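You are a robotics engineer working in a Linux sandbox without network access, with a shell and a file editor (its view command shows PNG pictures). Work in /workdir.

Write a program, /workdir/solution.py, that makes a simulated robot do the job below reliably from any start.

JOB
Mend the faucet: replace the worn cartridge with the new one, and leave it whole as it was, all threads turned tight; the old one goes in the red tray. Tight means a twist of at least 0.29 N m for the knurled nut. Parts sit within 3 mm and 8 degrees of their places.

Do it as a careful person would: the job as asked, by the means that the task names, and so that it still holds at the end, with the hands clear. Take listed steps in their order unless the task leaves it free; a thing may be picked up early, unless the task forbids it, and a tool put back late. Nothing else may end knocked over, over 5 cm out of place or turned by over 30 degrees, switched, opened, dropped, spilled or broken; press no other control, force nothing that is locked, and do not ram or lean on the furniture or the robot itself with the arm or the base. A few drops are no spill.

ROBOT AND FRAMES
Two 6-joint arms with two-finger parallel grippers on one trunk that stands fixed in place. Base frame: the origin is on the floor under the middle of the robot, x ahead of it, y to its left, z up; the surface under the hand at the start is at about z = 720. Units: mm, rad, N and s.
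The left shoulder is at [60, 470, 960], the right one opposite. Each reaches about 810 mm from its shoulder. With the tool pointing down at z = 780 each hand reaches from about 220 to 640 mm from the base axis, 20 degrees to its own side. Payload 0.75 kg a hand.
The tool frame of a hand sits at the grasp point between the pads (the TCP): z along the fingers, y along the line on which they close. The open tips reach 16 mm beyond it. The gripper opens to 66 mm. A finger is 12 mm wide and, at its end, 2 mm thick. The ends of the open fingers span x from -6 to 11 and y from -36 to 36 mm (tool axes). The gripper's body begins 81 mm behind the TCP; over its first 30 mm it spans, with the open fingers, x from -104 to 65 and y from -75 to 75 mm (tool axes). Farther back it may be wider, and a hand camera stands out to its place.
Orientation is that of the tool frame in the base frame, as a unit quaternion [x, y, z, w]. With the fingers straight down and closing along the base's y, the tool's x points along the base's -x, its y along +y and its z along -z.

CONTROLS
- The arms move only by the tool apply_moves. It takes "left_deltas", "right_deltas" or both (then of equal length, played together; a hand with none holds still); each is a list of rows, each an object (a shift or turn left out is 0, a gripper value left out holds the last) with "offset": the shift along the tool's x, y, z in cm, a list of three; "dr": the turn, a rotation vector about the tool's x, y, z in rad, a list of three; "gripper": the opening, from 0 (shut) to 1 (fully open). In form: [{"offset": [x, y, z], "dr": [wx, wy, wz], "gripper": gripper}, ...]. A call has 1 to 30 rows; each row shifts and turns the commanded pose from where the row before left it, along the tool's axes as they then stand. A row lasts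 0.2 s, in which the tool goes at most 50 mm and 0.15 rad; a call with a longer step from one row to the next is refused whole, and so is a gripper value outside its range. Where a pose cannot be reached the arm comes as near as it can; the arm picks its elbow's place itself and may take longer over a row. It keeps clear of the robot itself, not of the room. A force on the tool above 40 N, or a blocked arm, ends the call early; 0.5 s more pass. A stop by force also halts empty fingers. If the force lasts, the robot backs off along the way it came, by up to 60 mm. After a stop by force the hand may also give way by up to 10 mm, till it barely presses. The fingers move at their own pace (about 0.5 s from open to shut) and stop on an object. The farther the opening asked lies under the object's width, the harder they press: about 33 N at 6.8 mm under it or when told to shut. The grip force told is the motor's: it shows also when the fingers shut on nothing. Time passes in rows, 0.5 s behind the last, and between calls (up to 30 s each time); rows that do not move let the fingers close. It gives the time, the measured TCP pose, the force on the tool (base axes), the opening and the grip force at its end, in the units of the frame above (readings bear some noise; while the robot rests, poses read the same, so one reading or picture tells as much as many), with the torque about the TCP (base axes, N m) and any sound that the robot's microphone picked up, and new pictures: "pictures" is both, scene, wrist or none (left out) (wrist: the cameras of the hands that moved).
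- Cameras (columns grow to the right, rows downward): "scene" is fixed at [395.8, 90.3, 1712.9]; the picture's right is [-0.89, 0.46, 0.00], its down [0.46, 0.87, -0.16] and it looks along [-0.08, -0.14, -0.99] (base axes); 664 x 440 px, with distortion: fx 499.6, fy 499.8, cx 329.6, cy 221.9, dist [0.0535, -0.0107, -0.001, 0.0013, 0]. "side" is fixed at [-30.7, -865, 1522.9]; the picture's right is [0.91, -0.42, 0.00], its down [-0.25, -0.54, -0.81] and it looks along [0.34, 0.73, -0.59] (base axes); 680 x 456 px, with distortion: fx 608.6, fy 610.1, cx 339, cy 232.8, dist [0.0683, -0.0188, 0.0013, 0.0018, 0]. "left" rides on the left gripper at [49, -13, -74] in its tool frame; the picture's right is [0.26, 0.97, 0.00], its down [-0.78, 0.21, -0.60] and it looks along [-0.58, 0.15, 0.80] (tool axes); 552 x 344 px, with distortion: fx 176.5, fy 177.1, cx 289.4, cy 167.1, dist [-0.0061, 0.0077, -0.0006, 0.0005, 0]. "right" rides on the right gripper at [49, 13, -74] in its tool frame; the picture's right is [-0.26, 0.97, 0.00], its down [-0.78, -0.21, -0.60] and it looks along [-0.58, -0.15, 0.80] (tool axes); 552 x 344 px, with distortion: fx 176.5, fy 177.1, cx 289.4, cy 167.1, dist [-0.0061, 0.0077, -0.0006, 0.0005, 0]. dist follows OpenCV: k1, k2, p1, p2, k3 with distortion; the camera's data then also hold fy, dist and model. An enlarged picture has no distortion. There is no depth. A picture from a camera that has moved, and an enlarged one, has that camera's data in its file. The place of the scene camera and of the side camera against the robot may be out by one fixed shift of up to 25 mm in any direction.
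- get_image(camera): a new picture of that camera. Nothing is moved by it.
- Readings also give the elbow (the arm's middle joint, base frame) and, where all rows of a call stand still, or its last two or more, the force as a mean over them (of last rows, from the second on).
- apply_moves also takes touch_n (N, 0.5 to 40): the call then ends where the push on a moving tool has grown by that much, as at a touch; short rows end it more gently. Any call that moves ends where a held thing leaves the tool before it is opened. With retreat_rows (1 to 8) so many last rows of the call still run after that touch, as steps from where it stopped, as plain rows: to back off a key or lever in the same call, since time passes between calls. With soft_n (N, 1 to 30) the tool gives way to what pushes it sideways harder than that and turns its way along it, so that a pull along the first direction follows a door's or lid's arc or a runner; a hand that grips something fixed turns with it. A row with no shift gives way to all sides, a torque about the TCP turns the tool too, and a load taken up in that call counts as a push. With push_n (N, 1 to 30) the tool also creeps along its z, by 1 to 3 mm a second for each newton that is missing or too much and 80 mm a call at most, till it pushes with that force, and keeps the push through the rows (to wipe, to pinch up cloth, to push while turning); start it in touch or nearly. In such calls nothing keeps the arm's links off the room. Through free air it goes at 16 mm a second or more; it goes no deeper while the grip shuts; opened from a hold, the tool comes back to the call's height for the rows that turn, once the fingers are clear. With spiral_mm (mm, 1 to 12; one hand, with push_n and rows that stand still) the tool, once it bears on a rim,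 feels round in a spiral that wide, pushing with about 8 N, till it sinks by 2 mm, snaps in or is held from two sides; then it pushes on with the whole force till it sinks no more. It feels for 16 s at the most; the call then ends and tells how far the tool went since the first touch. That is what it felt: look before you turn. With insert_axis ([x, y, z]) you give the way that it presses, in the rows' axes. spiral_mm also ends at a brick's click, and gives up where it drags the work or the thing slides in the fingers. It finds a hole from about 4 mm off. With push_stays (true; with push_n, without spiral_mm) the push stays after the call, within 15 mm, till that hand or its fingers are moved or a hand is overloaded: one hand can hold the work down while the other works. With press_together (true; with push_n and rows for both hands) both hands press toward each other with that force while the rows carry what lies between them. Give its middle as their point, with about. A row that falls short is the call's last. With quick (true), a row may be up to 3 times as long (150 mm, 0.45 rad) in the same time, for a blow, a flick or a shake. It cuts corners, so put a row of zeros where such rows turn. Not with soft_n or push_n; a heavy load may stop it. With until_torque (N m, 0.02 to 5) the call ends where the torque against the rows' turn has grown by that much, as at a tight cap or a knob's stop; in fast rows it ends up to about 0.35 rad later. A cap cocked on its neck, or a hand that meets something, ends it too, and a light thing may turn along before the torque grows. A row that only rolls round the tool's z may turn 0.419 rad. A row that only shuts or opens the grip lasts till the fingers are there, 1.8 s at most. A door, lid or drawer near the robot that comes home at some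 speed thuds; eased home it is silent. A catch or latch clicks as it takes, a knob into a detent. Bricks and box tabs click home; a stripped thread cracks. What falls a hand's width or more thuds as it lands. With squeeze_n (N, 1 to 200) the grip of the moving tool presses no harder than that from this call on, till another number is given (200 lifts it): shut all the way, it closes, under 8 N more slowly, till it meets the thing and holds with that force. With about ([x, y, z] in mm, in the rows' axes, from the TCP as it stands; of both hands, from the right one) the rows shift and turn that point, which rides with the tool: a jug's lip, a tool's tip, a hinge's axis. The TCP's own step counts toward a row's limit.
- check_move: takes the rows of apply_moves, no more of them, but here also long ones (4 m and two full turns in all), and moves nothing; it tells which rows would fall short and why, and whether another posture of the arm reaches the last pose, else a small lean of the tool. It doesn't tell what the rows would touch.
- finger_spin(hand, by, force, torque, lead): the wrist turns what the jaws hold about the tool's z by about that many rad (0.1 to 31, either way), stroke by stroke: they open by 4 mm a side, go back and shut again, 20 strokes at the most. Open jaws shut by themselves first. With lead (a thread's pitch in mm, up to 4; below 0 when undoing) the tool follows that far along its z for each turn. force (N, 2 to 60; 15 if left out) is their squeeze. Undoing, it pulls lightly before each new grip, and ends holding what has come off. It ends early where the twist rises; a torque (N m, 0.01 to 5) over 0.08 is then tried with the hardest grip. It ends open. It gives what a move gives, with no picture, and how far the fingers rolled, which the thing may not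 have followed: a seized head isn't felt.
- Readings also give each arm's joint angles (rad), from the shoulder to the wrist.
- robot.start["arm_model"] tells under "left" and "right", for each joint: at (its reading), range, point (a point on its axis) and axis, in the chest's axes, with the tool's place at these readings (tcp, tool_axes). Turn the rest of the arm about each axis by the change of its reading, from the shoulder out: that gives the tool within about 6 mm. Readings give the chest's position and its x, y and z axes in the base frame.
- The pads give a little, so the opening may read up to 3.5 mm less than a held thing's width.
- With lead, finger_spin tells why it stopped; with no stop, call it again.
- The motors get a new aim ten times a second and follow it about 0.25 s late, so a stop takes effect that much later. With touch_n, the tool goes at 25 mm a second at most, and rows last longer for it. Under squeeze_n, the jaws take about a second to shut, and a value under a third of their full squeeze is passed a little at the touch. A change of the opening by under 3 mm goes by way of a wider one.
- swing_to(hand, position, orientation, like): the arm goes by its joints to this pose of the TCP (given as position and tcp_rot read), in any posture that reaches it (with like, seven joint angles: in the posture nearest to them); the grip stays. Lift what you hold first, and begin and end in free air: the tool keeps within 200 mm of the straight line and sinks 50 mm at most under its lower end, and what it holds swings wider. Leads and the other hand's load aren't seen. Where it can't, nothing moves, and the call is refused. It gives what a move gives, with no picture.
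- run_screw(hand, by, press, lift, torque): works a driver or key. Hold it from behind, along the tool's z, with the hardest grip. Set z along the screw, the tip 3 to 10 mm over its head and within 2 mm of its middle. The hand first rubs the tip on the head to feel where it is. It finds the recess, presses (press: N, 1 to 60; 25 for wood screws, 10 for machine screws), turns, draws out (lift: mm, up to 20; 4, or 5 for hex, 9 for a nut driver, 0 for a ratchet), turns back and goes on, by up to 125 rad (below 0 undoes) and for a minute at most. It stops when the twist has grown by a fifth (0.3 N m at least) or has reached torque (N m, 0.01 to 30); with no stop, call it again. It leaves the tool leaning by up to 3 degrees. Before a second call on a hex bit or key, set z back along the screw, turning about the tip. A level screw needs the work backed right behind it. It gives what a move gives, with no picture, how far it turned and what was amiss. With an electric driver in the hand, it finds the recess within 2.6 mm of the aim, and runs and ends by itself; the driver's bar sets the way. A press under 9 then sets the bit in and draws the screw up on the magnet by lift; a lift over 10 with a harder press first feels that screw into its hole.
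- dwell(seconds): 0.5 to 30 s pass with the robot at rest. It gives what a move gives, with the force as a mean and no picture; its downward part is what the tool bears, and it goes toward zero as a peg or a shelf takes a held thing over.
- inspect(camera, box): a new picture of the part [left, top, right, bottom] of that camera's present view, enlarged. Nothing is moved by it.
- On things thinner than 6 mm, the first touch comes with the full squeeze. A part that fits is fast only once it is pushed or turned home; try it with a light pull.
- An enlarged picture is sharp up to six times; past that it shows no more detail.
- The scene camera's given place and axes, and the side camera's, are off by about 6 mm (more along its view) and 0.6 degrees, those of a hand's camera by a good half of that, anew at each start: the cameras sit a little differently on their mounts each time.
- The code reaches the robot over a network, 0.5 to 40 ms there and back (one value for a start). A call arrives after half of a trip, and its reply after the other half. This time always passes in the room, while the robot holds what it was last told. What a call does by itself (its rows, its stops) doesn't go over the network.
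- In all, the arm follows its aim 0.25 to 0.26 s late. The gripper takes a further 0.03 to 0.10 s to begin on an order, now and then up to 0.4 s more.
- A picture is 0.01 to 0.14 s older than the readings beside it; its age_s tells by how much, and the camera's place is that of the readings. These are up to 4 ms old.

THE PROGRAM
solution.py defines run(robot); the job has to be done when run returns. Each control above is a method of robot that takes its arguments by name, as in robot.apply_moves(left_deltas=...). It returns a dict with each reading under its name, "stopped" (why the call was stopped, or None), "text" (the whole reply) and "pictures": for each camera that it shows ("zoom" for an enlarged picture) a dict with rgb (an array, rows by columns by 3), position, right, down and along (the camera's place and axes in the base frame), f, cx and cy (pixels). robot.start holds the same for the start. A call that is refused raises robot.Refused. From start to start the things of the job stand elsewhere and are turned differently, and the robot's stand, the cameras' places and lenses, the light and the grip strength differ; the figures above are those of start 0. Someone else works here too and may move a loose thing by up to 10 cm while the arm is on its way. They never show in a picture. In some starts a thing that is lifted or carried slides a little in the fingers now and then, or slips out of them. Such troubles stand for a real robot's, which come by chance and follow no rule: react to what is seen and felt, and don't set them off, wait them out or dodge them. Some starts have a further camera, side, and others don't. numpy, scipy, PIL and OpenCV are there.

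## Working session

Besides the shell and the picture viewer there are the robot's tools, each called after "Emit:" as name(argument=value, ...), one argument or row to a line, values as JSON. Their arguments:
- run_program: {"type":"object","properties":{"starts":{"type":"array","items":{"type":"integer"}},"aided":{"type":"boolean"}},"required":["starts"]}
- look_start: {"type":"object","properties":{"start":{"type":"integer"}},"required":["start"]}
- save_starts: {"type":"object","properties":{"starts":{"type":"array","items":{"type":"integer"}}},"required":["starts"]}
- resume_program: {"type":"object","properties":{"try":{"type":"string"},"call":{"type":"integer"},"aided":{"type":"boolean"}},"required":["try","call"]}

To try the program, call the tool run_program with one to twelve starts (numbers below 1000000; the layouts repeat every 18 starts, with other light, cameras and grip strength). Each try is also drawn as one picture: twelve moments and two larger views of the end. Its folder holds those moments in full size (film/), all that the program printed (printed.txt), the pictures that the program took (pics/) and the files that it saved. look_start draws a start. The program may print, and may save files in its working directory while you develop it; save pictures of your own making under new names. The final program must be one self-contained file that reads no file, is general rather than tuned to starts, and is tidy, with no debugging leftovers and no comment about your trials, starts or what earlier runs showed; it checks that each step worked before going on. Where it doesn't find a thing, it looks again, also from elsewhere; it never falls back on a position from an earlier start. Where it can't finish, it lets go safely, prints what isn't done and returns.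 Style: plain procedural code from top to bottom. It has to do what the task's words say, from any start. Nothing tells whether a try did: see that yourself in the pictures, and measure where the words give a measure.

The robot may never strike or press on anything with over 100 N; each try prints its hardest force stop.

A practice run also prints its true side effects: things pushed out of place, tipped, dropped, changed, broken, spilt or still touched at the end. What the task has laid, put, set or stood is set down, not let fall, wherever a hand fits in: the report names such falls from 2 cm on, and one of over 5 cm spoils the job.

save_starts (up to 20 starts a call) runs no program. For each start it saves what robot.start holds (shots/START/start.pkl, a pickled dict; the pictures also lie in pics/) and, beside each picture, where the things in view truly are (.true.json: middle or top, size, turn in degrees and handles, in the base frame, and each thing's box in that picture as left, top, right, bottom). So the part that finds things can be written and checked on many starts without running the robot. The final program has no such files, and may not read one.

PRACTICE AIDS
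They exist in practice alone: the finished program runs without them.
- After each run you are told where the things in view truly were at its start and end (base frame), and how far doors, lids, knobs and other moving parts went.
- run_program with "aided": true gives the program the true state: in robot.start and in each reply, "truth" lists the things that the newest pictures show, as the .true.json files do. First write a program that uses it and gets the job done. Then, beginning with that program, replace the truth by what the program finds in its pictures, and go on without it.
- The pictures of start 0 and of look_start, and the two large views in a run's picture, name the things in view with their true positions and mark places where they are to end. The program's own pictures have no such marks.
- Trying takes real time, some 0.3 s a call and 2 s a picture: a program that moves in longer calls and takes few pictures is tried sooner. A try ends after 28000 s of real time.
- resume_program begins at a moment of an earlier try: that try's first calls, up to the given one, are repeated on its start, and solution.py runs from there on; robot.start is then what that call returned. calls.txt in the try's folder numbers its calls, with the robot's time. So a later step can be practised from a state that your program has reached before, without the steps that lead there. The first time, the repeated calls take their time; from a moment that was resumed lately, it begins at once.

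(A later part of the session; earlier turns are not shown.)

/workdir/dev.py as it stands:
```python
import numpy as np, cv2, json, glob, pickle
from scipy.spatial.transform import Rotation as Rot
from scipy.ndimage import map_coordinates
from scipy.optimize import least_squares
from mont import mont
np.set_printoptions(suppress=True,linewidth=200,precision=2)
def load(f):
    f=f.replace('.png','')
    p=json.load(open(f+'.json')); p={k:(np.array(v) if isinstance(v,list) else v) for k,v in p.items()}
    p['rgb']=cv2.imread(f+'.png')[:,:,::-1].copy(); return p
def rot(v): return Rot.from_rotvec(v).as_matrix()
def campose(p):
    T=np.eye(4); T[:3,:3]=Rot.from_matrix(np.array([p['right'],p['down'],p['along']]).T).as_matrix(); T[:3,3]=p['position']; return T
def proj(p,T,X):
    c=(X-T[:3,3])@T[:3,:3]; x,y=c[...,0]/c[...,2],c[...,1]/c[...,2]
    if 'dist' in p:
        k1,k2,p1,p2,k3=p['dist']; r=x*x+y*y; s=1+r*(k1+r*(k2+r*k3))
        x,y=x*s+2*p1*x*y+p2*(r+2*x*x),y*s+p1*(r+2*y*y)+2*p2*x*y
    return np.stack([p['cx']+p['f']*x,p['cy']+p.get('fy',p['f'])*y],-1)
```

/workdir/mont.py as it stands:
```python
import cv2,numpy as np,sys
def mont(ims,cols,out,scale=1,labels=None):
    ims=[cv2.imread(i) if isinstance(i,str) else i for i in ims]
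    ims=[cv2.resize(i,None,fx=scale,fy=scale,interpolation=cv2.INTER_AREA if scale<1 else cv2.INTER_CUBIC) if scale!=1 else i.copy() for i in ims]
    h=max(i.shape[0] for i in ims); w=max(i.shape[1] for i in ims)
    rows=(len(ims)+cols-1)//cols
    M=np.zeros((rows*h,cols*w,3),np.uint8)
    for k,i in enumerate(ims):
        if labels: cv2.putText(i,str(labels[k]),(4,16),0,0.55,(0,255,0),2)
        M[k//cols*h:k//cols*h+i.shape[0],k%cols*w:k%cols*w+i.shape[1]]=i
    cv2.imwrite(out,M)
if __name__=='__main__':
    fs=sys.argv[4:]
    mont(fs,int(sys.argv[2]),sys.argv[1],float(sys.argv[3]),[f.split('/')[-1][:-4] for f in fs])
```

View /workdir/v/a.png

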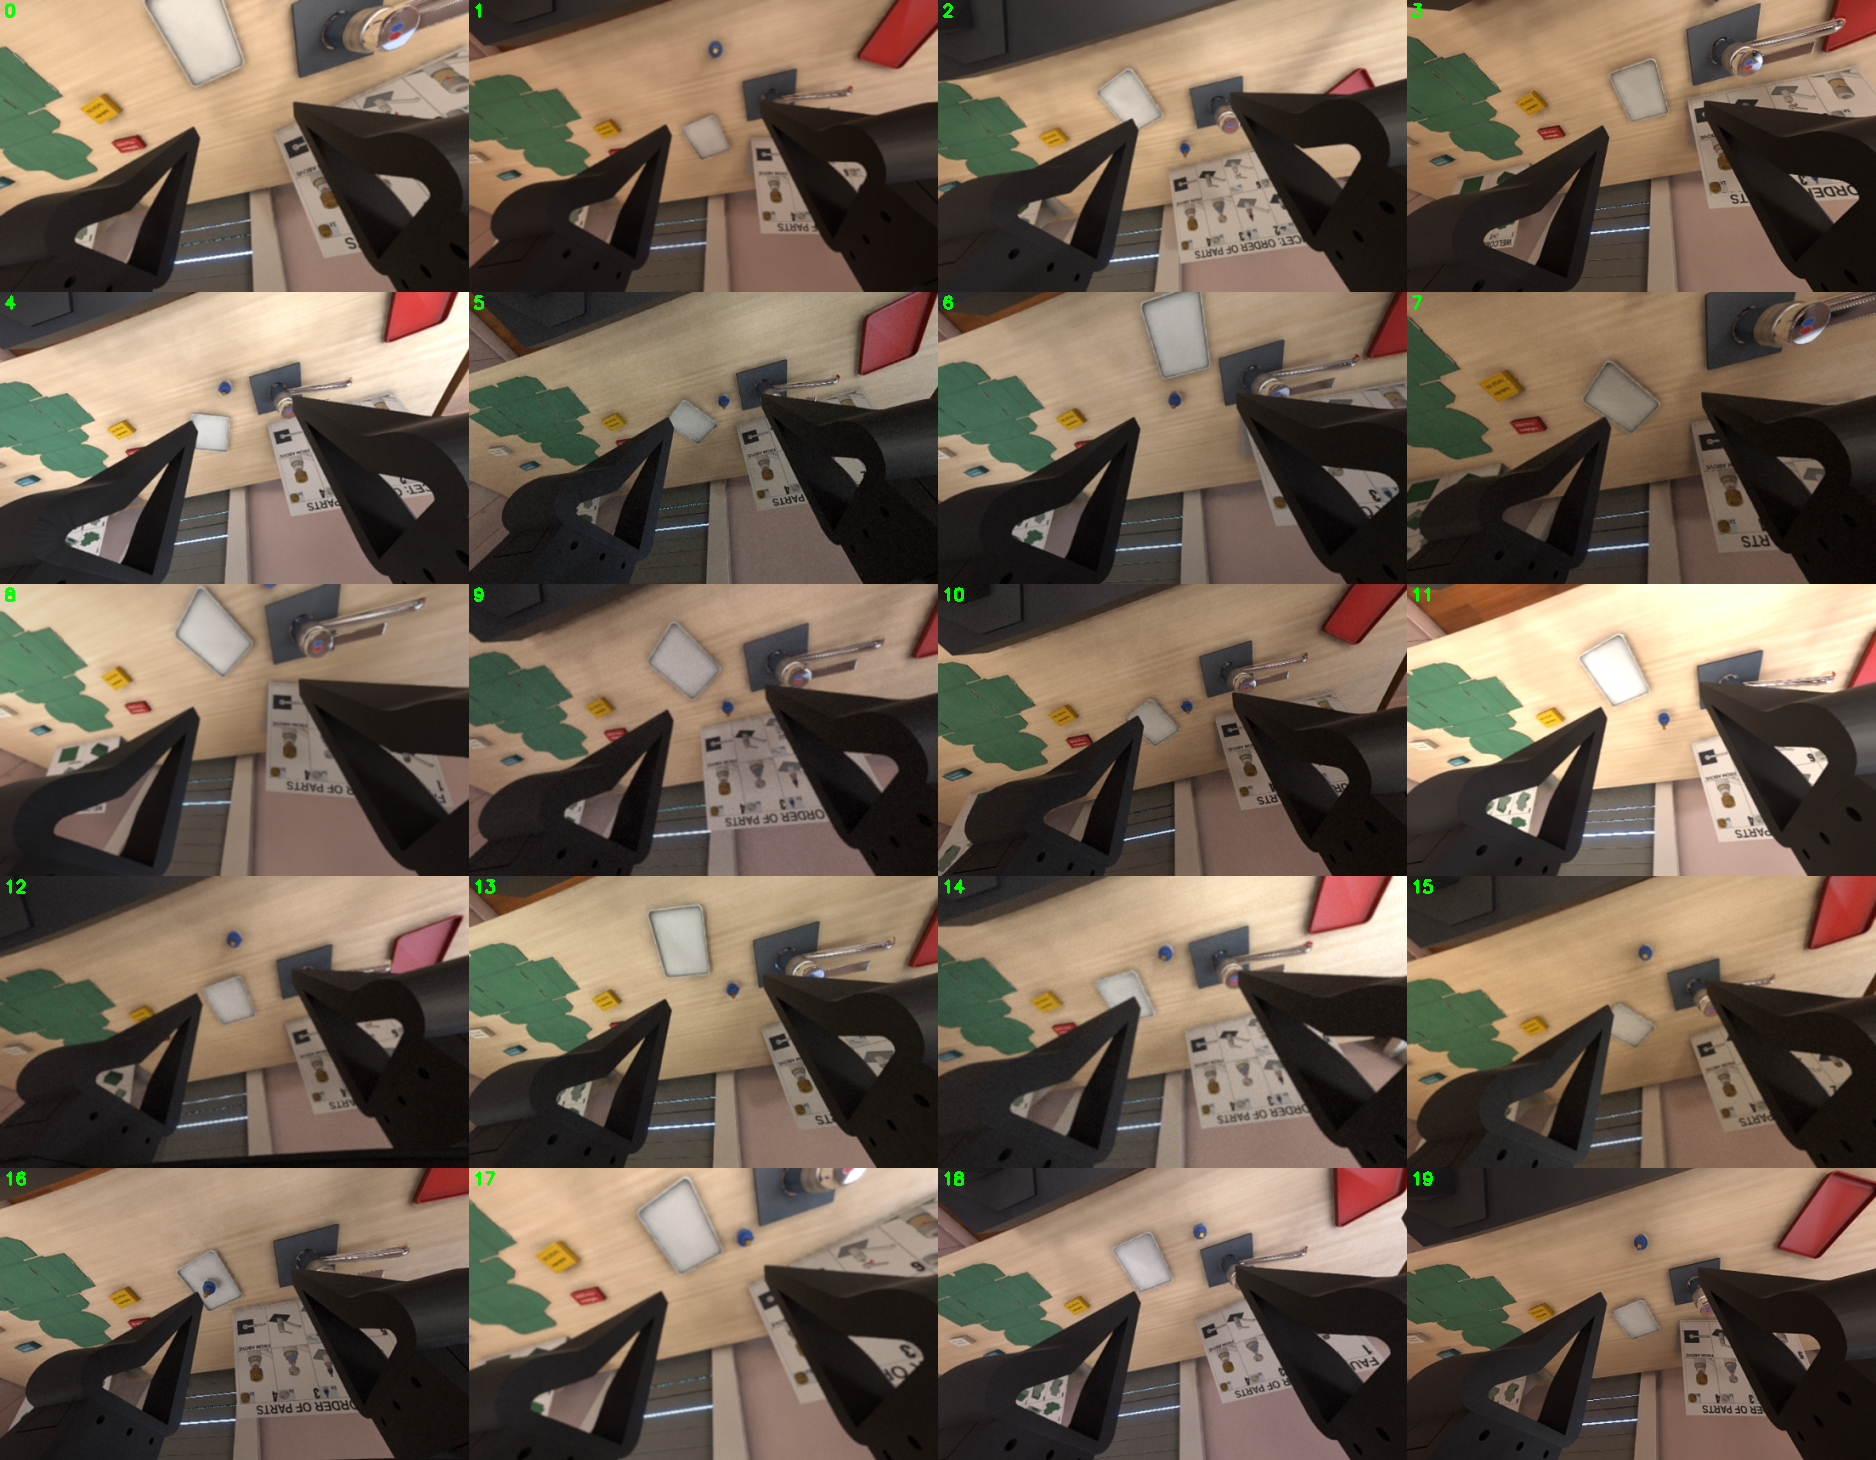

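View /workdir/v/b.png

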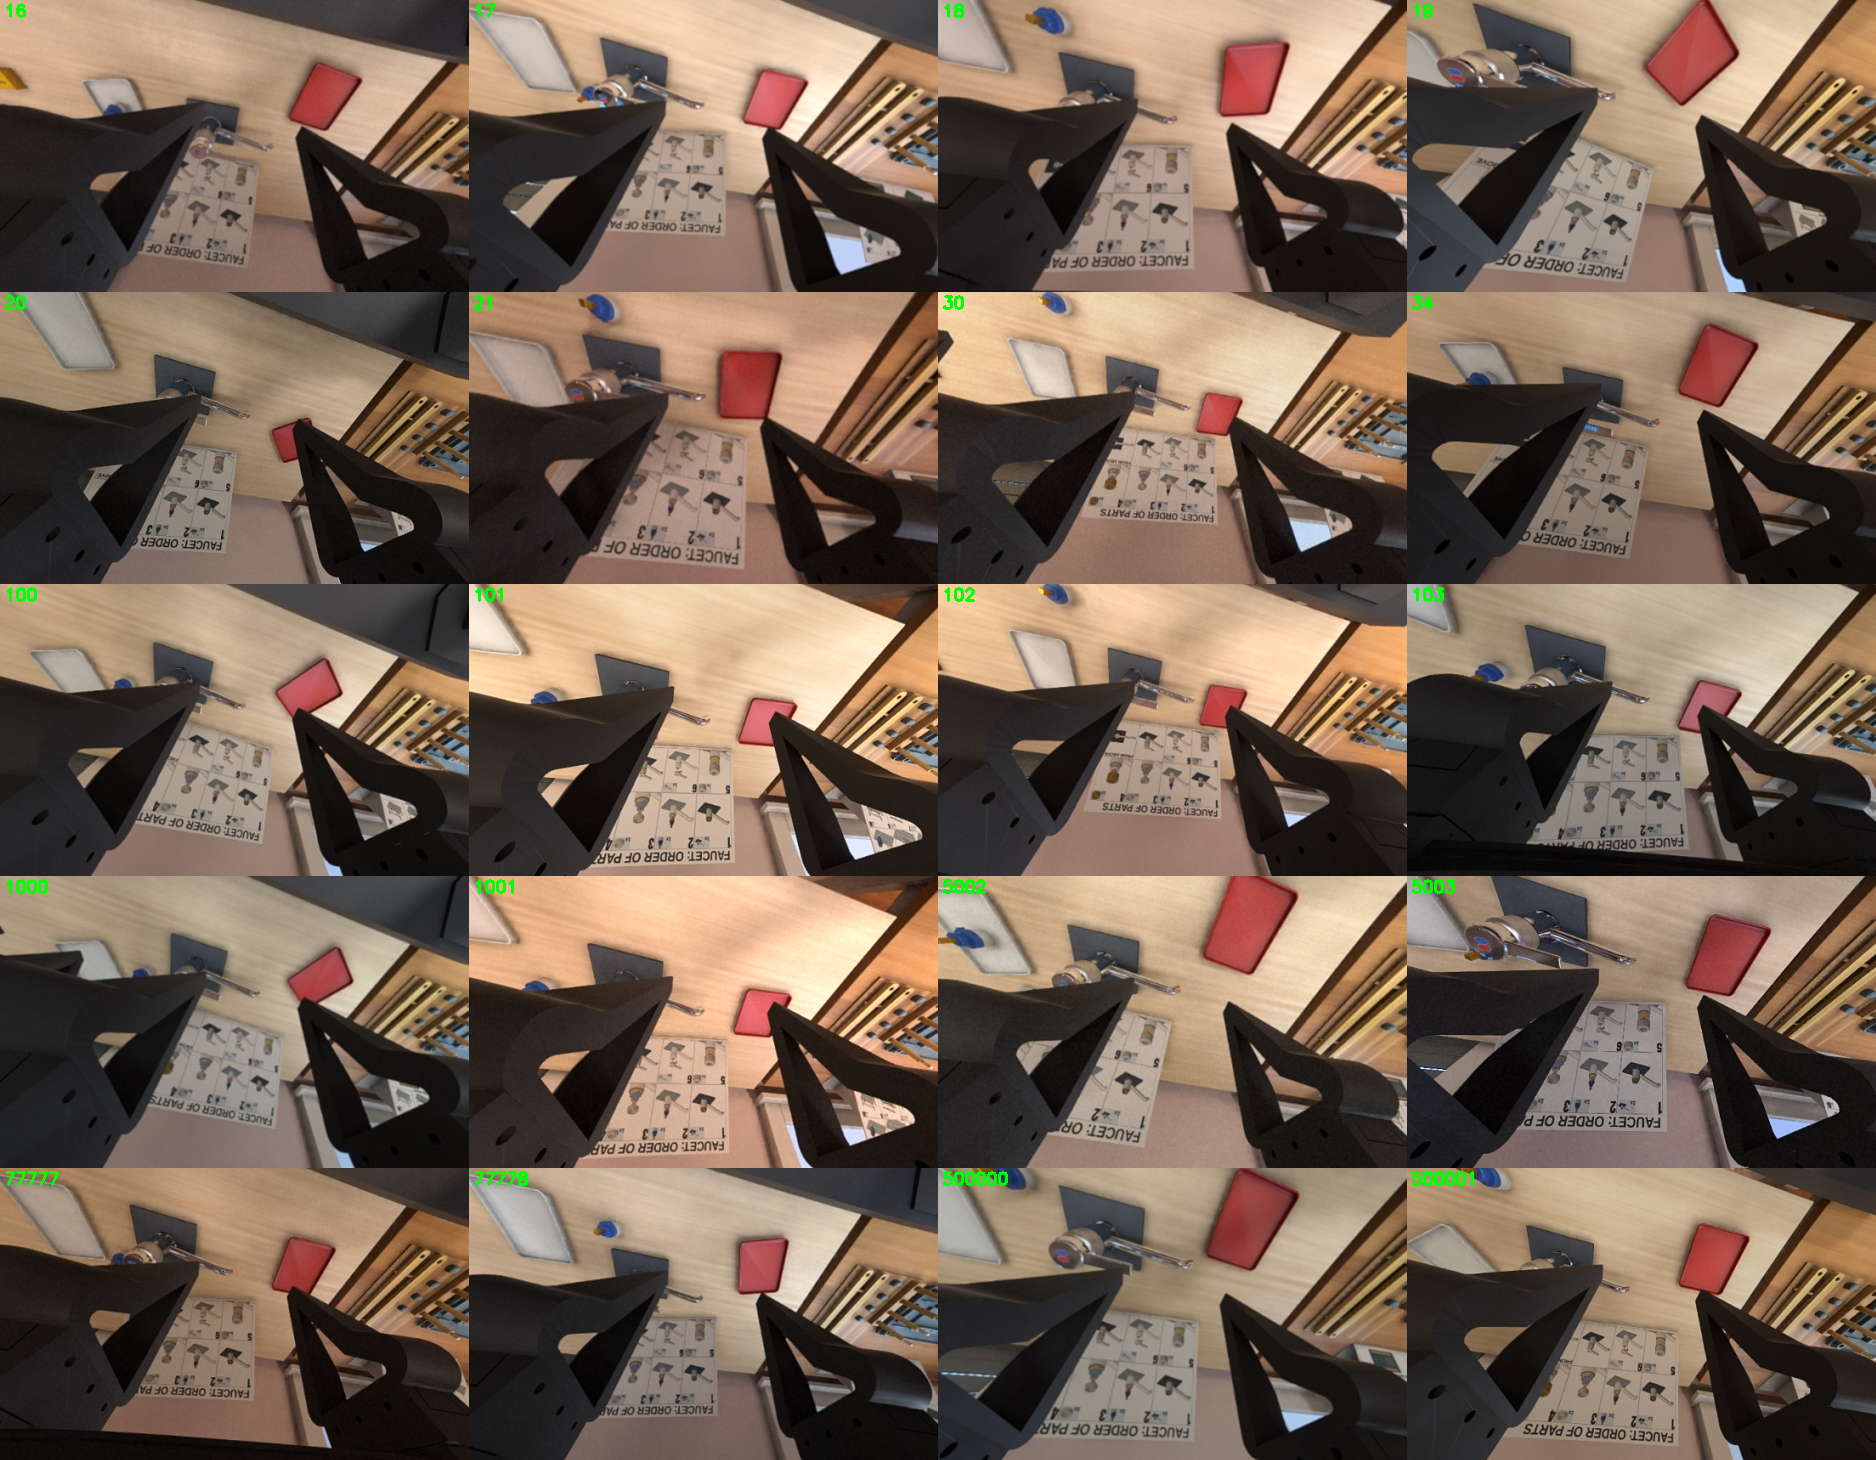

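```bash
cd /workdir && cat > layouts.py <<'E'
from dev import *
def things(s):
    T={}
    for d in glob.glob('shots/*'):
        if int(d[6:])%18==s%18:
            for f in glob.glob(d+'/pics/*.true.json'):
                for t in json.load(open(f))['things']: T[t['name']]=t
    return T
def px(x,y): return (int((600-y)*.3),int((850-x)*.3))
def draw(s):
    im=np.full((220,400,3),255,np.uint8)
    for n,t in things(s).items():
        if 'centre' not in t: continue
        c=np.array(t['centre'][:2]); a=np.radians(t['yaw']); R=np.array([[np.cos(a),-np.sin(a)],[np.sin(a),np.cos(a)]])
        P=np.array([px(*(c+R@(np.array(k)*t['size'][:2])/2)) for k in((1,1),(1,-1),(-1,-1),(-1,1))])
        cv2.polylines(im,[P],True,{'red tray':(0,0,255),'new cartridge':(255,0,0)}.get(n,(0,0,0)))
    for y in(470,-470): cv2.circle(im,px(60,y),int(570*.3),(0,180,0))
    cv2.line(im,px(220,600),px(220,-800),(0,140,200)); return im
if __name__=='__main__':
    mont([draw(s) for s in range(18)],4,'v/a.png',1,list(range(18)))
    print({n for s in range(18) for n in things(s)})
E
python3 layouts.py
```

```text
{'spare faucet', 'red tray', 'scrap', 'new cartridge', 'faucet handle', 'dome cover', 'white tray', 'faucet leaflet'}
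```

View /workdir/v/a.png

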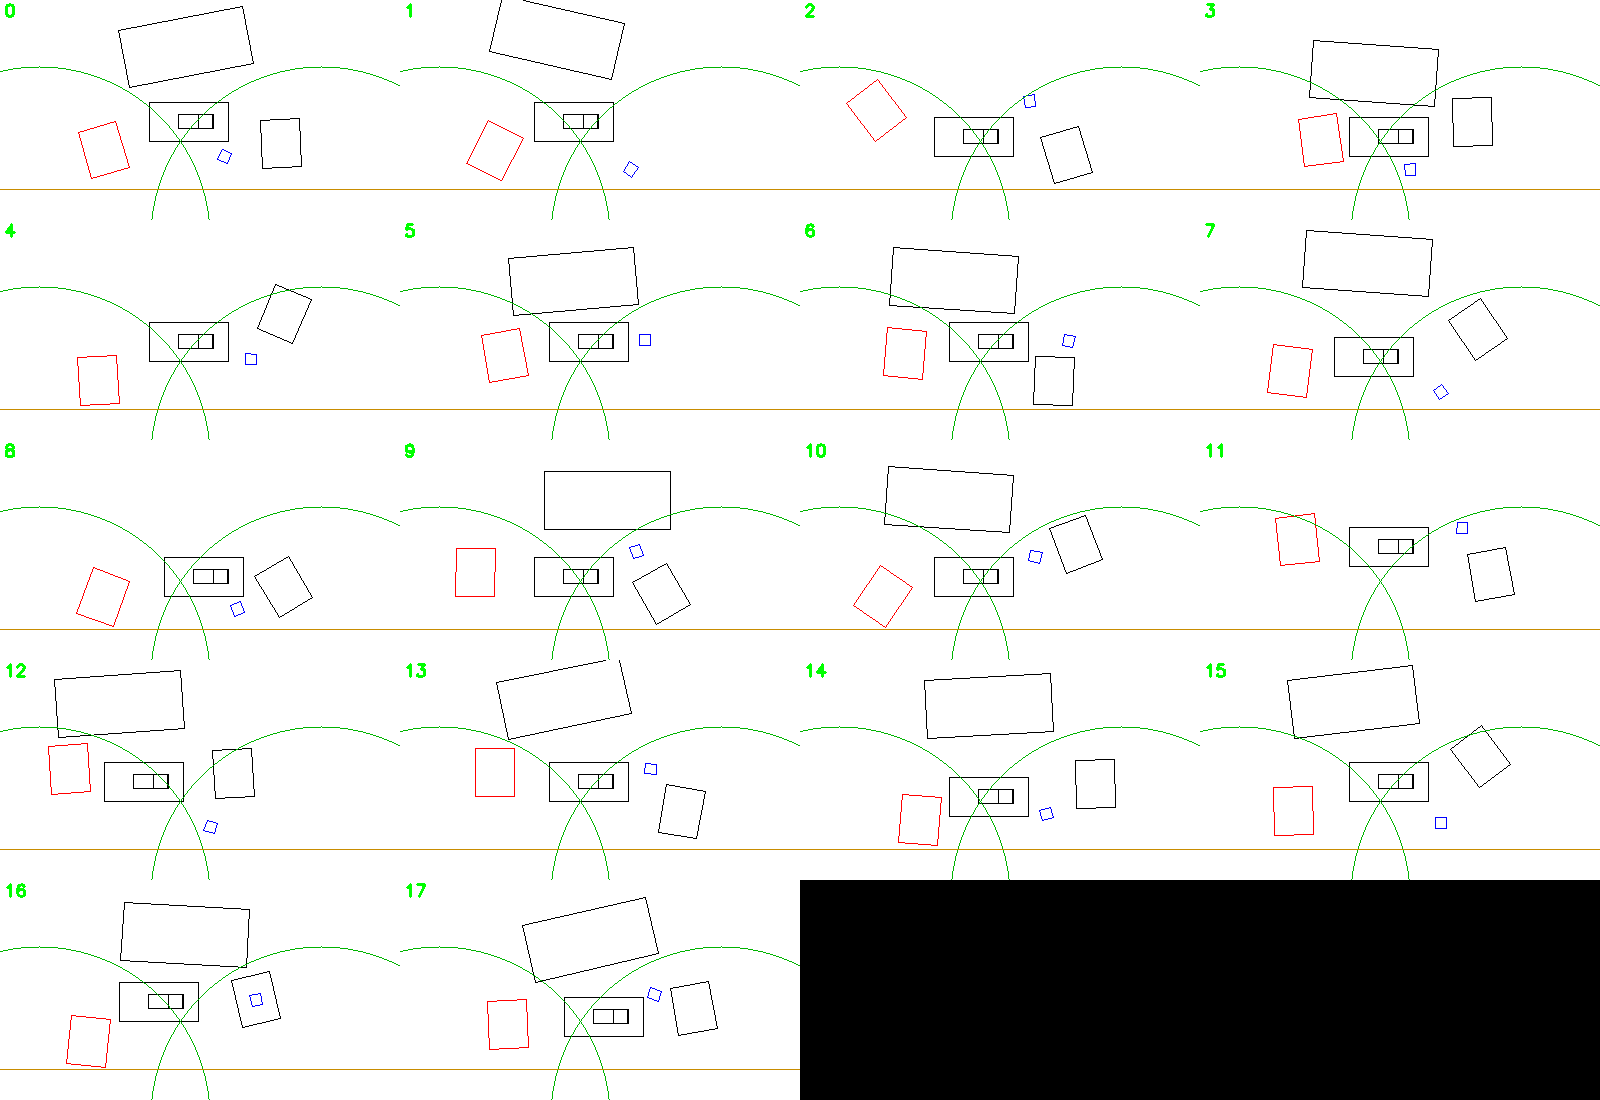

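```bash
cd /workdir && cat > src/00_head.py <<'E'
"""Replace the cartridge of a faucet, guided by the hand cameras.

Lengths are in mm and angles in rad. A pose is a 4 x 4 matrix.
"""
from types import SimpleNamespace

import cv2
import numpy as np
from scipy import ndimage
from scipy.optimize import least_squares
from scipy.spatial.transform import Rotation

TABLE = 720.0
UP = np.array([0.0, 0.0, 1.0])
DEG = np.pi / 180

bot = SimpleNamespace()


# ---------------------------------------------------------------- geometry

def turn(vector):
    return Rotation.from_rotvec(vector).as_matrix()


def turn_vector(matrix):
    return Rotation.from_matrix(matrix).as_rotvec()


def frame(place=(0, 0, 0), axes=np.eye(3)):
    pose = np.eye(4)
    pose[:3, :3] = axes
    pose[:3, 3] = place
    return pose


def upright(place, yaw=0.0):
    return frame(place, turn(UP * yaw))


def downward(place, yaw=0.0):
    """A tool pose with the fingers down and the camera facing along yaw."""
    return frame(place, turn(UP * yaw) @ np.diag([-1.0, 1.0, -1.0]))


def raised(pose, height):
    return frame(UP * height) @ pose


def inverse(pose):
    return frame(-pose[:3, :3].T @ pose[:3, 3], pose[:3, :3].T)


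def carry(pose, points):
    return np.asarray(points, float) @ pose[:3, :3].T + pose[:3, 3]


def difference(pose, other):
    """The shift and the turn, in base axes, that lead from other to pose."""
    return np.r_[pose[:3, 3] - other[:3, 3], turn_vector(pose[:3, :3] @ other[:3, :3].T)]


def yaw_of(pose):
    return np.arctan2(-pose[0, 1], pose[1, 1])


def tilt_of(pose):
    return np.arccos(np.clip(pose[2, 2], -1, 1))


def wrap(angle):
    return (angle + np.pi) % (2 * np.pi) - np.pi


def length(vectors):
    return np.linalg.norm(vectors, axis=-1)


def unit(vectors):
    return vectors / (length(vectors)[..., None] + 1e-12)


E
cat > src/10_arm.py <<'E'
# -------------------------------------------------------------------- arms

JOINTS = [0, 1, 3, 4, 5, 6]
# Friction: the lag (reading minus aim) from which a joint follows its aim forward or back.
LAG_FORWARD = np.array([-1, 3, 2, -2, -3, -2]) / 1000
LAG_BACK = np.array([1, 32, 11, 2, 3, 2]) / 1000


def make_arm(name):
    model = bot.reply['arm_model'][name]
    chest = np.array(bot.reply['chest position'], float)
    points = np.array(model['point'], float)[JOINTS] + chest
    tool_axes = Rotation.from_matrix(np.array(model['tool_axes']).T).as_matrix()
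    tool = frame(chest + model['tcp'], tool_axes)
    return SimpleNamespace(
        name=name, side=1 if name == 'left' else -1, points=points, tool=tool,
        axes=unit(np.array(model['axis'], float)[JOINTS]), zero=np.array(model['at'])[JOINTS],
        limits=np.array(model['range'])[JOINTS], shoulder=points[1],
        span=length(points[2] - points[1]) + length(points[4] - points[2]),
        wrist=carry(inverse(tool), points[4]), offsets=np.zeros(6))


def chain(arm, joints):
    """The tool's pose at these joint angles, and its Jacobian."""
    pose, axes, points = np.eye(4), [], []
    for axis, point, angle in zip(arm.axes, arm.points, joints - arm.zero):
        axes.append(pose[:3, :3] @ axis)
        points.append(carry(pose, point))
        step = turn(axis * angle)
        pose = pose @ frame(point - step @ point, step)
    pose = pose @ arm.tool
    return pose, np.c_[np.cross(axes, pose[:3, 3] - np.array(points)), axes].T


def solve(arm, pose, joints=None):
    """Joint angles for a tool pose, with the elbow up."""
    if joints is None:
        out = carry(pose, arm.wrist) - arm.shoulder
        heading = np.arctan2(out[1], out[0])
        joints = np.array([heading, 0.6, 1.3, 0.0, 1.2, wrap(heading - yaw_of(pose))])
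    for _ in range(60):
        now, jacobian = chain(arm, joints)
        step = np.linalg.lstsq(jacobian, difference(pose, now), rcond=None)[0]
        joints = joints + step / max(1.0, np.abs(step).max() / 0.25)
        if np.abs(step).max() < 1e-6:
            break
    return joints


def slack(arm, pose):
    """How far the arm is from being stretched at this pose."""
    return arm.span - length(carry(pose, arm.wrist) - arm.shoulder)


def take_readings(reply):
    bot.reply = reply
    for arm in bot.arms:
        arm.read = frame(reply[arm.name + '_position'],
                         Rotation.from_quat(reply[arm.name + '_tcp_rot']).as_matrix())
        arm.joints = solve(arm, arm.read, np.array(reply[arm.name + '_joint angles'])[JOINTS])
        arm.width = reply[arm.name + '_width']


def tool_pose(arm):
    return chain(arm, arm.joints + arm.offsets)[0]


def send(arm, aims, opening=None, **options):
    """Lead the arm's aim through a list of joint angles; tell why it stopped, if it did."""
    for first in range(0, len(aims), 30):
        rows, last = [], chain(arm, arm.aim)[0]
        for aim in aims[first:first + 30]:
            pose = chain(arm, aim)[0]
            step, last = inverse(last) @ pose, pose
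            rows.append({'offset': (step[:3, 3] / 10).tolist(), 'dr': turn_vector(step[:3, :3]).tolist()})
            if opening is not None:
                rows[-1]['gripper'] = float(np.clip(opening / 66, 0, 1))
        reply = bot.robot.apply_moves(**{arm.name + '_deltas': rows}, **options)
        take_readings(reply)
        arm.aim = aim.copy()
        if 'now the measured one' in reply['text']:
            arm.aim = arm.joints.copy()
        trace(arm, aims[first:first + 30], opening, options)  #DBG
        if reply['stopped']:
            return reply['stopped']
    return None


def swing(arm, pose):
    """Go to a pose by the joints, which also makes the arm's aim known."""
    joints = solve(arm, pose) - arm.offsets
    pose = chain(arm, joints)[0]
    take_readings(bot.robot.swing_to(
        hand=arm.name, position=pose[:3, 3].tolist(), like=np.insert(joints, 2, 0.0).tolist(),
        orientation=Rotation.from_matrix(pose[:3, :3]).as_quat().tolist()))
    arm.aim = joints
    trace(arm, [joints], None, 'swing')  #DBG


def travel(arm, pose, pace=35.0, opening=None, **options):
    """Move the tool along a straight line, leading each joint by its friction lag."""
    start = arm.joints + arm.offsets
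    goal = solve(arm, pose)
    origin = chain(arm, start)[0]
    way = pose[:3, 3] - origin[:3, 3]
    change = goal - start
    angle = abs(change[0] - change[5]) + abs(change[3]) + abs(change[[1, 2, 4]].sum())
    count = int(max(length(way) / pace, angle / 0.1)) + 2
    joints, lag, aims = start, arm.joints - arm.aim, []
    for share in np.r_[np.arange(1, count) / (count - 0.7), 1.0]:
        guess = start + share * change
        ahead = solve(arm, frame(origin[:3, 3] + share * way, chain(arm, guess)[0][:3, :3]), guess)
        lag = lag_for(lag, ahead - joints, 0.0005)
        if not aims:
            aims.append(arm.joints - lag)
        joints = ahead
        aims.append(joints - arm.offsets - lag)
    return send(arm, aims, opening, **options)


def lag_for(lag, step, least):
    """The lag at which the joints that are to move have overcome their friction."""
    return np.where(step > least, np.minimum(lag, LAG_FORWARD),
                    np.where(step < -least, np.maximum(lag, LAG_BACK), lag))


def settle(arm, pose, across=0.6, height=2.0, tries=14):
    """Nudge the joints until the tool rests at the pose; tell whether it does."""
    scale = np.array([0.3, 0.3, 1.0, 0.008, 0.008, 0.005])
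    stiff = np.diag(1 / np.array([0.01, 0.005, 0.006, 0.02, 0.02, 0.02]))
    for _ in range(tries):
        now, jacobian = chain(arm, arm.joints + arm.offsets)
        error = difference(pose, now)
        note('      settle', error[:3], error[3:] / DEG)  #DBG
        if length(error[:2]) < across and abs(error[2]) < height and length(error[3:]) < 0.012 + across / 150:
            return True
        step = np.linalg.lstsq(np.r_[jacobian / scale[:, None], stiff], np.r_[error / scale, np.zeros(6)],
                               rcond=None)[0]
        step *= 0.75 / max(1.0, np.abs(step).max() / 0.05)
        lag = np.clip(arm.joints - arm.aim, LAG_FORWARD - 0.025, LAG_BACK + 0.025)
        base = arm.joints - lag_for(lag, step, 0.0012)
        send(arm, [base, base + step / 2, base + step] if np.abs(step).max() > 0.01 else [base + step])
    return False


E
cat > src/dbg.py <<'E'
import pickle, time, json, sys, traceback, os  #DBG
np.set_printoptions(suppress=True, linewidth=220, precision=2)  #DBG
LOG = open('log.txt', 'a', buffering=1) if 'runs' in os.getcwd() or 'workdir' not in os.getcwd() else sys.stdout  #DBG
def note(*a):  #DBG
    print(*[round(float(x), 2) if isinstance(x, (float, np.floating)) else x for x in a], file=LOG)  #DBG
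def trace(arm, aims, opening, options):  #DBG
    r = bot.reply; h = arm.name  #DBG
    note('        .', r['t'], h[0], len(aims), tool_pose(arm)[:3, 3].round(1), 'lag', ((arm.joints - arm.aim) * 1e3).round().astype(int), 'F', np.round(r[h + '_contact_force']).astype(int), r[h + '_wrist_torque'][2], 'w', r[h + '_width'], r[h + '_grip_force'], options or '', r.get('heard', ''), ('STOP ' + r['stopped']) if r['stopped'] else '')  #DBG
def keep(name, *a):  #DBG
    if LOG is not sys.stdout:  #DBG
        with open(name + '.pkl', 'ab') as f: pickle.dump(a, f)  #DBG
E
cat > exp1.py <<'E'
def shot(arm,tag,box=None):
    r=bot.robot.inspect(camera=arm.name,box=box) if box else bot.robot.get_image(camera=arm.name)
    p=r['pictures']['zoom' if box else arm.name]
    if tag=='first': note({k:v for k,v in r.items() if k not in('pictures','truth')})
    keep('shots',tag,arm.name,p,arm.joints,arm.read,arm.width,arm.aim,r.get('truth'))
def lean(arm,T,s=10):
    out=unit((T[:3,3]-arm.shoulder)*[1,1,0])
    for a in np.arange(0,30,.5)*DEG:
        P=frame(T[:3,3],turn(np.cross(out,UP)*a)@T[:3,:3])
        if slack(arm,P)>s: note('lean',a/DEG); return P
def run(robot):
    bot.robot=robot; bot.reply=robot.start; bot.arms=[make_arm(n) for n in('left','right')]; take_readings(robot.start)
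    keep('start',robot.start)
    for a in bot.arms: swing(a,downward([330,280*a.side,1080]))
    for a in bot.arms:
        shot(a,'survey'); shot(a,'first',[0,0,300,187]); shot(a,'survey',[252,0,552,187])
        for w in(66,40,10):
            send(a,[a.aim]*3,w); shot(a,'fingers',[130,40,450,240])
        send(a,[a.aim]*3,66)
    F=np.array([t for t in robot.get_image(camera='scene')['truth']+robot.start['truth'] if t['name']=='dome cover'][0]['centre'])
    a=min(bot.arms,key=lambda a:length(F-a.shoulder)); note(a.name,F)
    out=unit((F-a.shoulder)*[1,1,0]); hd=np.arctan2(out[1],out[0]); r=length((F-a.shoulder)[:2])
    B=[110,0,470,224]
    for d,z,y in[(120,1020,0),(120,1020,.7),(120,1020,-.7),(30,970,0),(0,930,0),(0,930,1.3),(0,930,2.7),(0,930,0),(0,930,-1.3),(0,930,-2.7),(0,930,0),(100,930,0),(200,930,0),(200,850,0),(200,930,0)]:
        T=lean(a,downward(np.r_[(F-out*d)[:2],z],hd+y)); travel(a,T); settle(a,T); shot(a,'faucet',B)
    P=np.array([275,a.shoulder[1]-a.side*np.sqrt(r*r-215**2),0]); hd=np.arctan2(*(P-a.shoulder)[1::-1])
    for z in(930,890,860,845,840,880):
        T=lean(a,downward(P+UP*z,hd),8); travel(a,T,pace=10 if z<900 else 35); settle(a,T)
E
cat src/00_head.py src/dbg.py src/10_arm.py exp1.py > solution.py
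```

```text
(no output)
```

Emit:
run_program(
  starts=[16,1,0,11,9,5],
  aided=true,
)

```text
start 16: the program crashed; ended at 72 s after 77 calls; force stops 0; side effects: none; picture: runs/016_start16/film.png
truly, at the start (base frame, mm): new cartridge middle [450.0, -254.0, 762.0], turned -77.0 degrees; faucet handle middle [445.0, 48.0, 862.0], turned -90.0 degrees; dome cover middle [445.0, 14.0, 826.0], turned -90.0 degrees; scrap top [311.0, 305.0, 724.0], turned -96.0 degrees; spare faucet middle [445.0, 70.0, 770.0], turned -90.0 degrees; white tray middle [451.0, -254.0, 728.0], turned -77.0 degrees; red tray middle [311.0, 305.0, 728.0], turned -96.0 degrees; faucet leaflet middle [666.0, -18.0, 853.0], turned -93.0 degrees
truly, at the end (base frame, mm): new cartridge middle [450.0, -254.0, 762.0], turned -77.0 degrees; faucet handle middle [445.0, 48.0, 862.0], turned -90.0 degrees; dome cover middle [445.0, 14.0, 826.0], turned -90.0 degrees; scrap top [311.0, 305.0, 724.0], turned -96.0 degrees; spare faucet middle [445.0, 70.0, 770.0], turned -90.0 degrees; faucet leaflet middle [666.0, -18.0, 853.0], turned -93.0 degrees; white tray middle [451.0, -254.0, 728.0], turned -77.0 degrees; red tray middle [311.0, 305.0, 728.0], turned -96.0 degrees; tea packet middle [430.0, -540.0, 731.0], turned -82.0 degrees
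Traceback (most recent call last):
  File "solution.py", line 263, in run
    T=lean(a,downward(np.r_[(F-out*d)[:2],z],hd+y)); travel(a,T); settle(a,T); shot(a,'faucet',B)
                                                                  ~~~~~~^^^^^
  File "solution.py", line 235, in settle
    send(arm, [base, base + step / 2, base + step] if np.abs(step).max() > 0.01 else [base + step])
    ~~~~^^^^^^^^^^^^^^^^^^^^^^^^^^^^^^^^^^^^^^^^^^^^^^^^^^^^^^^^^^^^^^^^^^^^^^^^^^^^^^^^^^^^^^^^^^^
  File "solution.py", line 171, in send
    reply = bot.robot.apply_moves(**{arm.name + '_deltas': rows}, **options)
Refused: row 1 steps farther than a row can; nothing moved

start 1: the program ran to its end; ended at 189 s after 204 calls; force stops 0; side effects: none; picture: runs/016_start1/film.png
truly, at the start (base frame, mm): new cartridge middle [285.0, -169.0, 758.0], turned 55.0 degrees; faucet handle middle [445.0, -2.0, 862.0], turned -90.0 degrees; dome cover middle [445.0, -36.0, 826.0], turned -90.0 degrees; scrap top [348.0, 283.0, 724.0], turned -117.0 degrees; spare faucet middle [445.0, 20.0, 770.0], turned -90.0 degrees; red tray middle [348.0, 283.0, 728.0], turned -117.0 degrees
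truly, at the end (base frame, mm): new cartridge middle [285.0, -169.0, 758.0], turned 55.0 degrees; faucet handle middle [445.0, -2.0, 862.0], turned -90.0 degrees; dome cover middle [445.0, -36.0, 826.0], turned -90.0 degrees; scrap top [348.0, 283.0, 724.0], turned -117.0 degrees; spare faucet middle [445.0, 20.0, 770.0], turned -90.0 degrees; red tray middle [348.0, 283.0, 728.0], turned -117.0 degrees; faucet leaflet middle [726.0, 77.0, 853.0], turned -103.0 degrees

start 0: the program ran to its end; ended at 142 s after 156 calls; force stops 0; side effects: none; picture: runs/016_start0/film.png
truly, at the start (base frame, mm): new cartridge middle [328.0, -149.0, 758.0], turned -115.0 degrees; faucet handle middle [445.0, -52.0, 862.0], turned -90.0 degrees; dome cover middle [445.0, -86.0, 826.0], turned -90.0 degrees; scrap top [351.0, 254.0, 724.0], turned -74.0 degrees; white tray middle [371.0, -336.0, 728.0], turned -87.0 degrees; spare faucet middle [445.0, -30.0, 770.0], turned -90.0 degrees; red tray middle [351.0, 254.0, 728.0], turned -74.0 degrees; faucet leaflet middle [693.0, -21.0, 853.0], turned -79.0 degrees
truly, at the end (base frame, mm): new cartridge middle [328.0, -149.0, 758.0], turned -115.0 degrees; faucet handle middle [445.0, -52.0, 862.0], turned -90.0 degrees; dome cover middle [445.0, -86.0, 826.0], turned -90.0 degrees; scrap top [351.0, 254.0, 724.0], turned -74.0 degrees; spare faucet middle [445.0, -30.0, 770.0], turned -90.0 degrees; red tray middle [351.0, 254.0, 728.0], turned -74.0 degrees; white tray middle [371.0, -336.0, 728.0], turned -87.0 degrees; faucet leaflet middle [693.0, -21.0, 853.0], turned -79.0 degrees; side rail middle [440.0, 561.0, 742.0], turned 0.0 degrees

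start 11: the program ran to its end; ended at 173 s after 194 calls; force stops 0; side effects: none; picture: runs/016_start11/film.png
truly, at the start (base frame, mm): new cartridge middle [556.0, -273.0, 758.0], turned 89.0 degrees; faucet handle middle [495.0, -52.0, 862.0], turned -90.0 degrees; dome cover middle [495.0, -86.0, 826.0], turned -90.0 degrees; scrap top [517.0, 275.0, 724.0], turned -84.0 degrees; spare faucet middle [495.0, -30.0, 770.0], turned -90.0 degrees; white tray middle [402.0, -368.0, 728.0], turned -80.0 degrees; red tray middle [517.0, 275.0, 728.0], turned -84.0 degrees
truly, at the end (base frame, mm): new cartridge middle [556.0, -273.0, 758.0], turned 89.0 degrees; faucet handle middle [495.0, -52.0, 862.0], turned -90.0 degrees; dome cover middle [495.0, -86.0, 826.0], turned -90.0 degrees; scrap top [517.0, 275.0, 724.0], turned -84.0 degrees; spare faucet middle [495.0, -30.0, 770.0], turned -90.0 degrees; red tray middle [517.0, 275.0, 728.0], turned -84.0 degrees

start 9: the program ran to its end; ended at 147 s after 157 calls; force stops 0; side effects: none; picture: runs/016_start9/film.png
truly, at the start (base frame, mm): new cartridge middle [479.0, -188.0, 758.0], turned -73.0 degrees; faucet handle middle [395.0, -2.0, 862.0], turned -90.0 degrees; dome cover middle [395.0, -36.0, 826.0], turned -90.0 degrees; scrap top [408.0, 347.0, 724.0], turned -91.0 degrees; spare faucet middle [395.0, 20.0, 770.0], turned -90.0 degrees; white tray middle [337.0, -271.0, 728.0], turned -60.0 degrees; red tray middle [408.0, 347.0, 728.0], turned -91.0 degrees; faucet leaflet middle [647.0, -93.0, 853.0], turned -90.0 degrees
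truly, at the end (base frame, mm): new cartridge middle [479.0, -188.0, 758.0], turned -73.0 degrees; faucet handle middle [395.0, -2.0, 862.0], turned -90.0 degrees; dome cover middle [395.0, -36.0, 826.0], turned -90.0 degrees; scrap top [408.0, 347.0, 724.0], turned -91.0 degrees; spare faucet middle [395.0, 20.0, 770.0], turned -90.0 degrees; white tray middle [337.0, -271.0, 728.0], turned -60.0 degrees; red tray middle [408.0, 347.0, 728.0], turned -91.0 degrees; faucet leaflet middle [647.0, -93.0, 853.0], turned -90.0 degrees

start 5: the program ran to its end; ended at 127 s after 135 calls; force stops 0; side effects: none; picture: runs/016_start5/film.png
truly, at the start (base frame, mm): new cartridge middle [450.0, -216.0, 758.0], turned 179.0 degrees; faucet handle middle [445.0, -52.0, 862.0], turned -90.0 degrees; dome cover middle [445.0, -86.0, 826.0], turned -90.0 degrees; scrap top [399.0, 251.0, 724.0], turned -80.0 degrees; spare faucet middle [445.0, -30.0, 770.0], turned -90.0 degrees; red tray middle [399.0, 251.0, 728.0], turned -80.0 degrees
truly, at the end (base frame, mm): new cartridge middle [450.0, -216.0, 758.0], turned 179.0 degrees; faucet handle middle [445.0, -52.0, 862.0], turned -90.0 degrees; dome cover middle [445.0, -86.0, 826.0], turned -90.0 degrees; scrap top [399.0, 251.0, 724.0], turned -80.0 degrees; spare faucet middle [445.0, -30.0, 770.0], turned -90.0 degrees; red tray middle [399.0, 251.0, 728.0], turned -80.0 degrees; faucet leaflet middle [645.0, 21.0, 853.0], turned -85.0 degrees
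```

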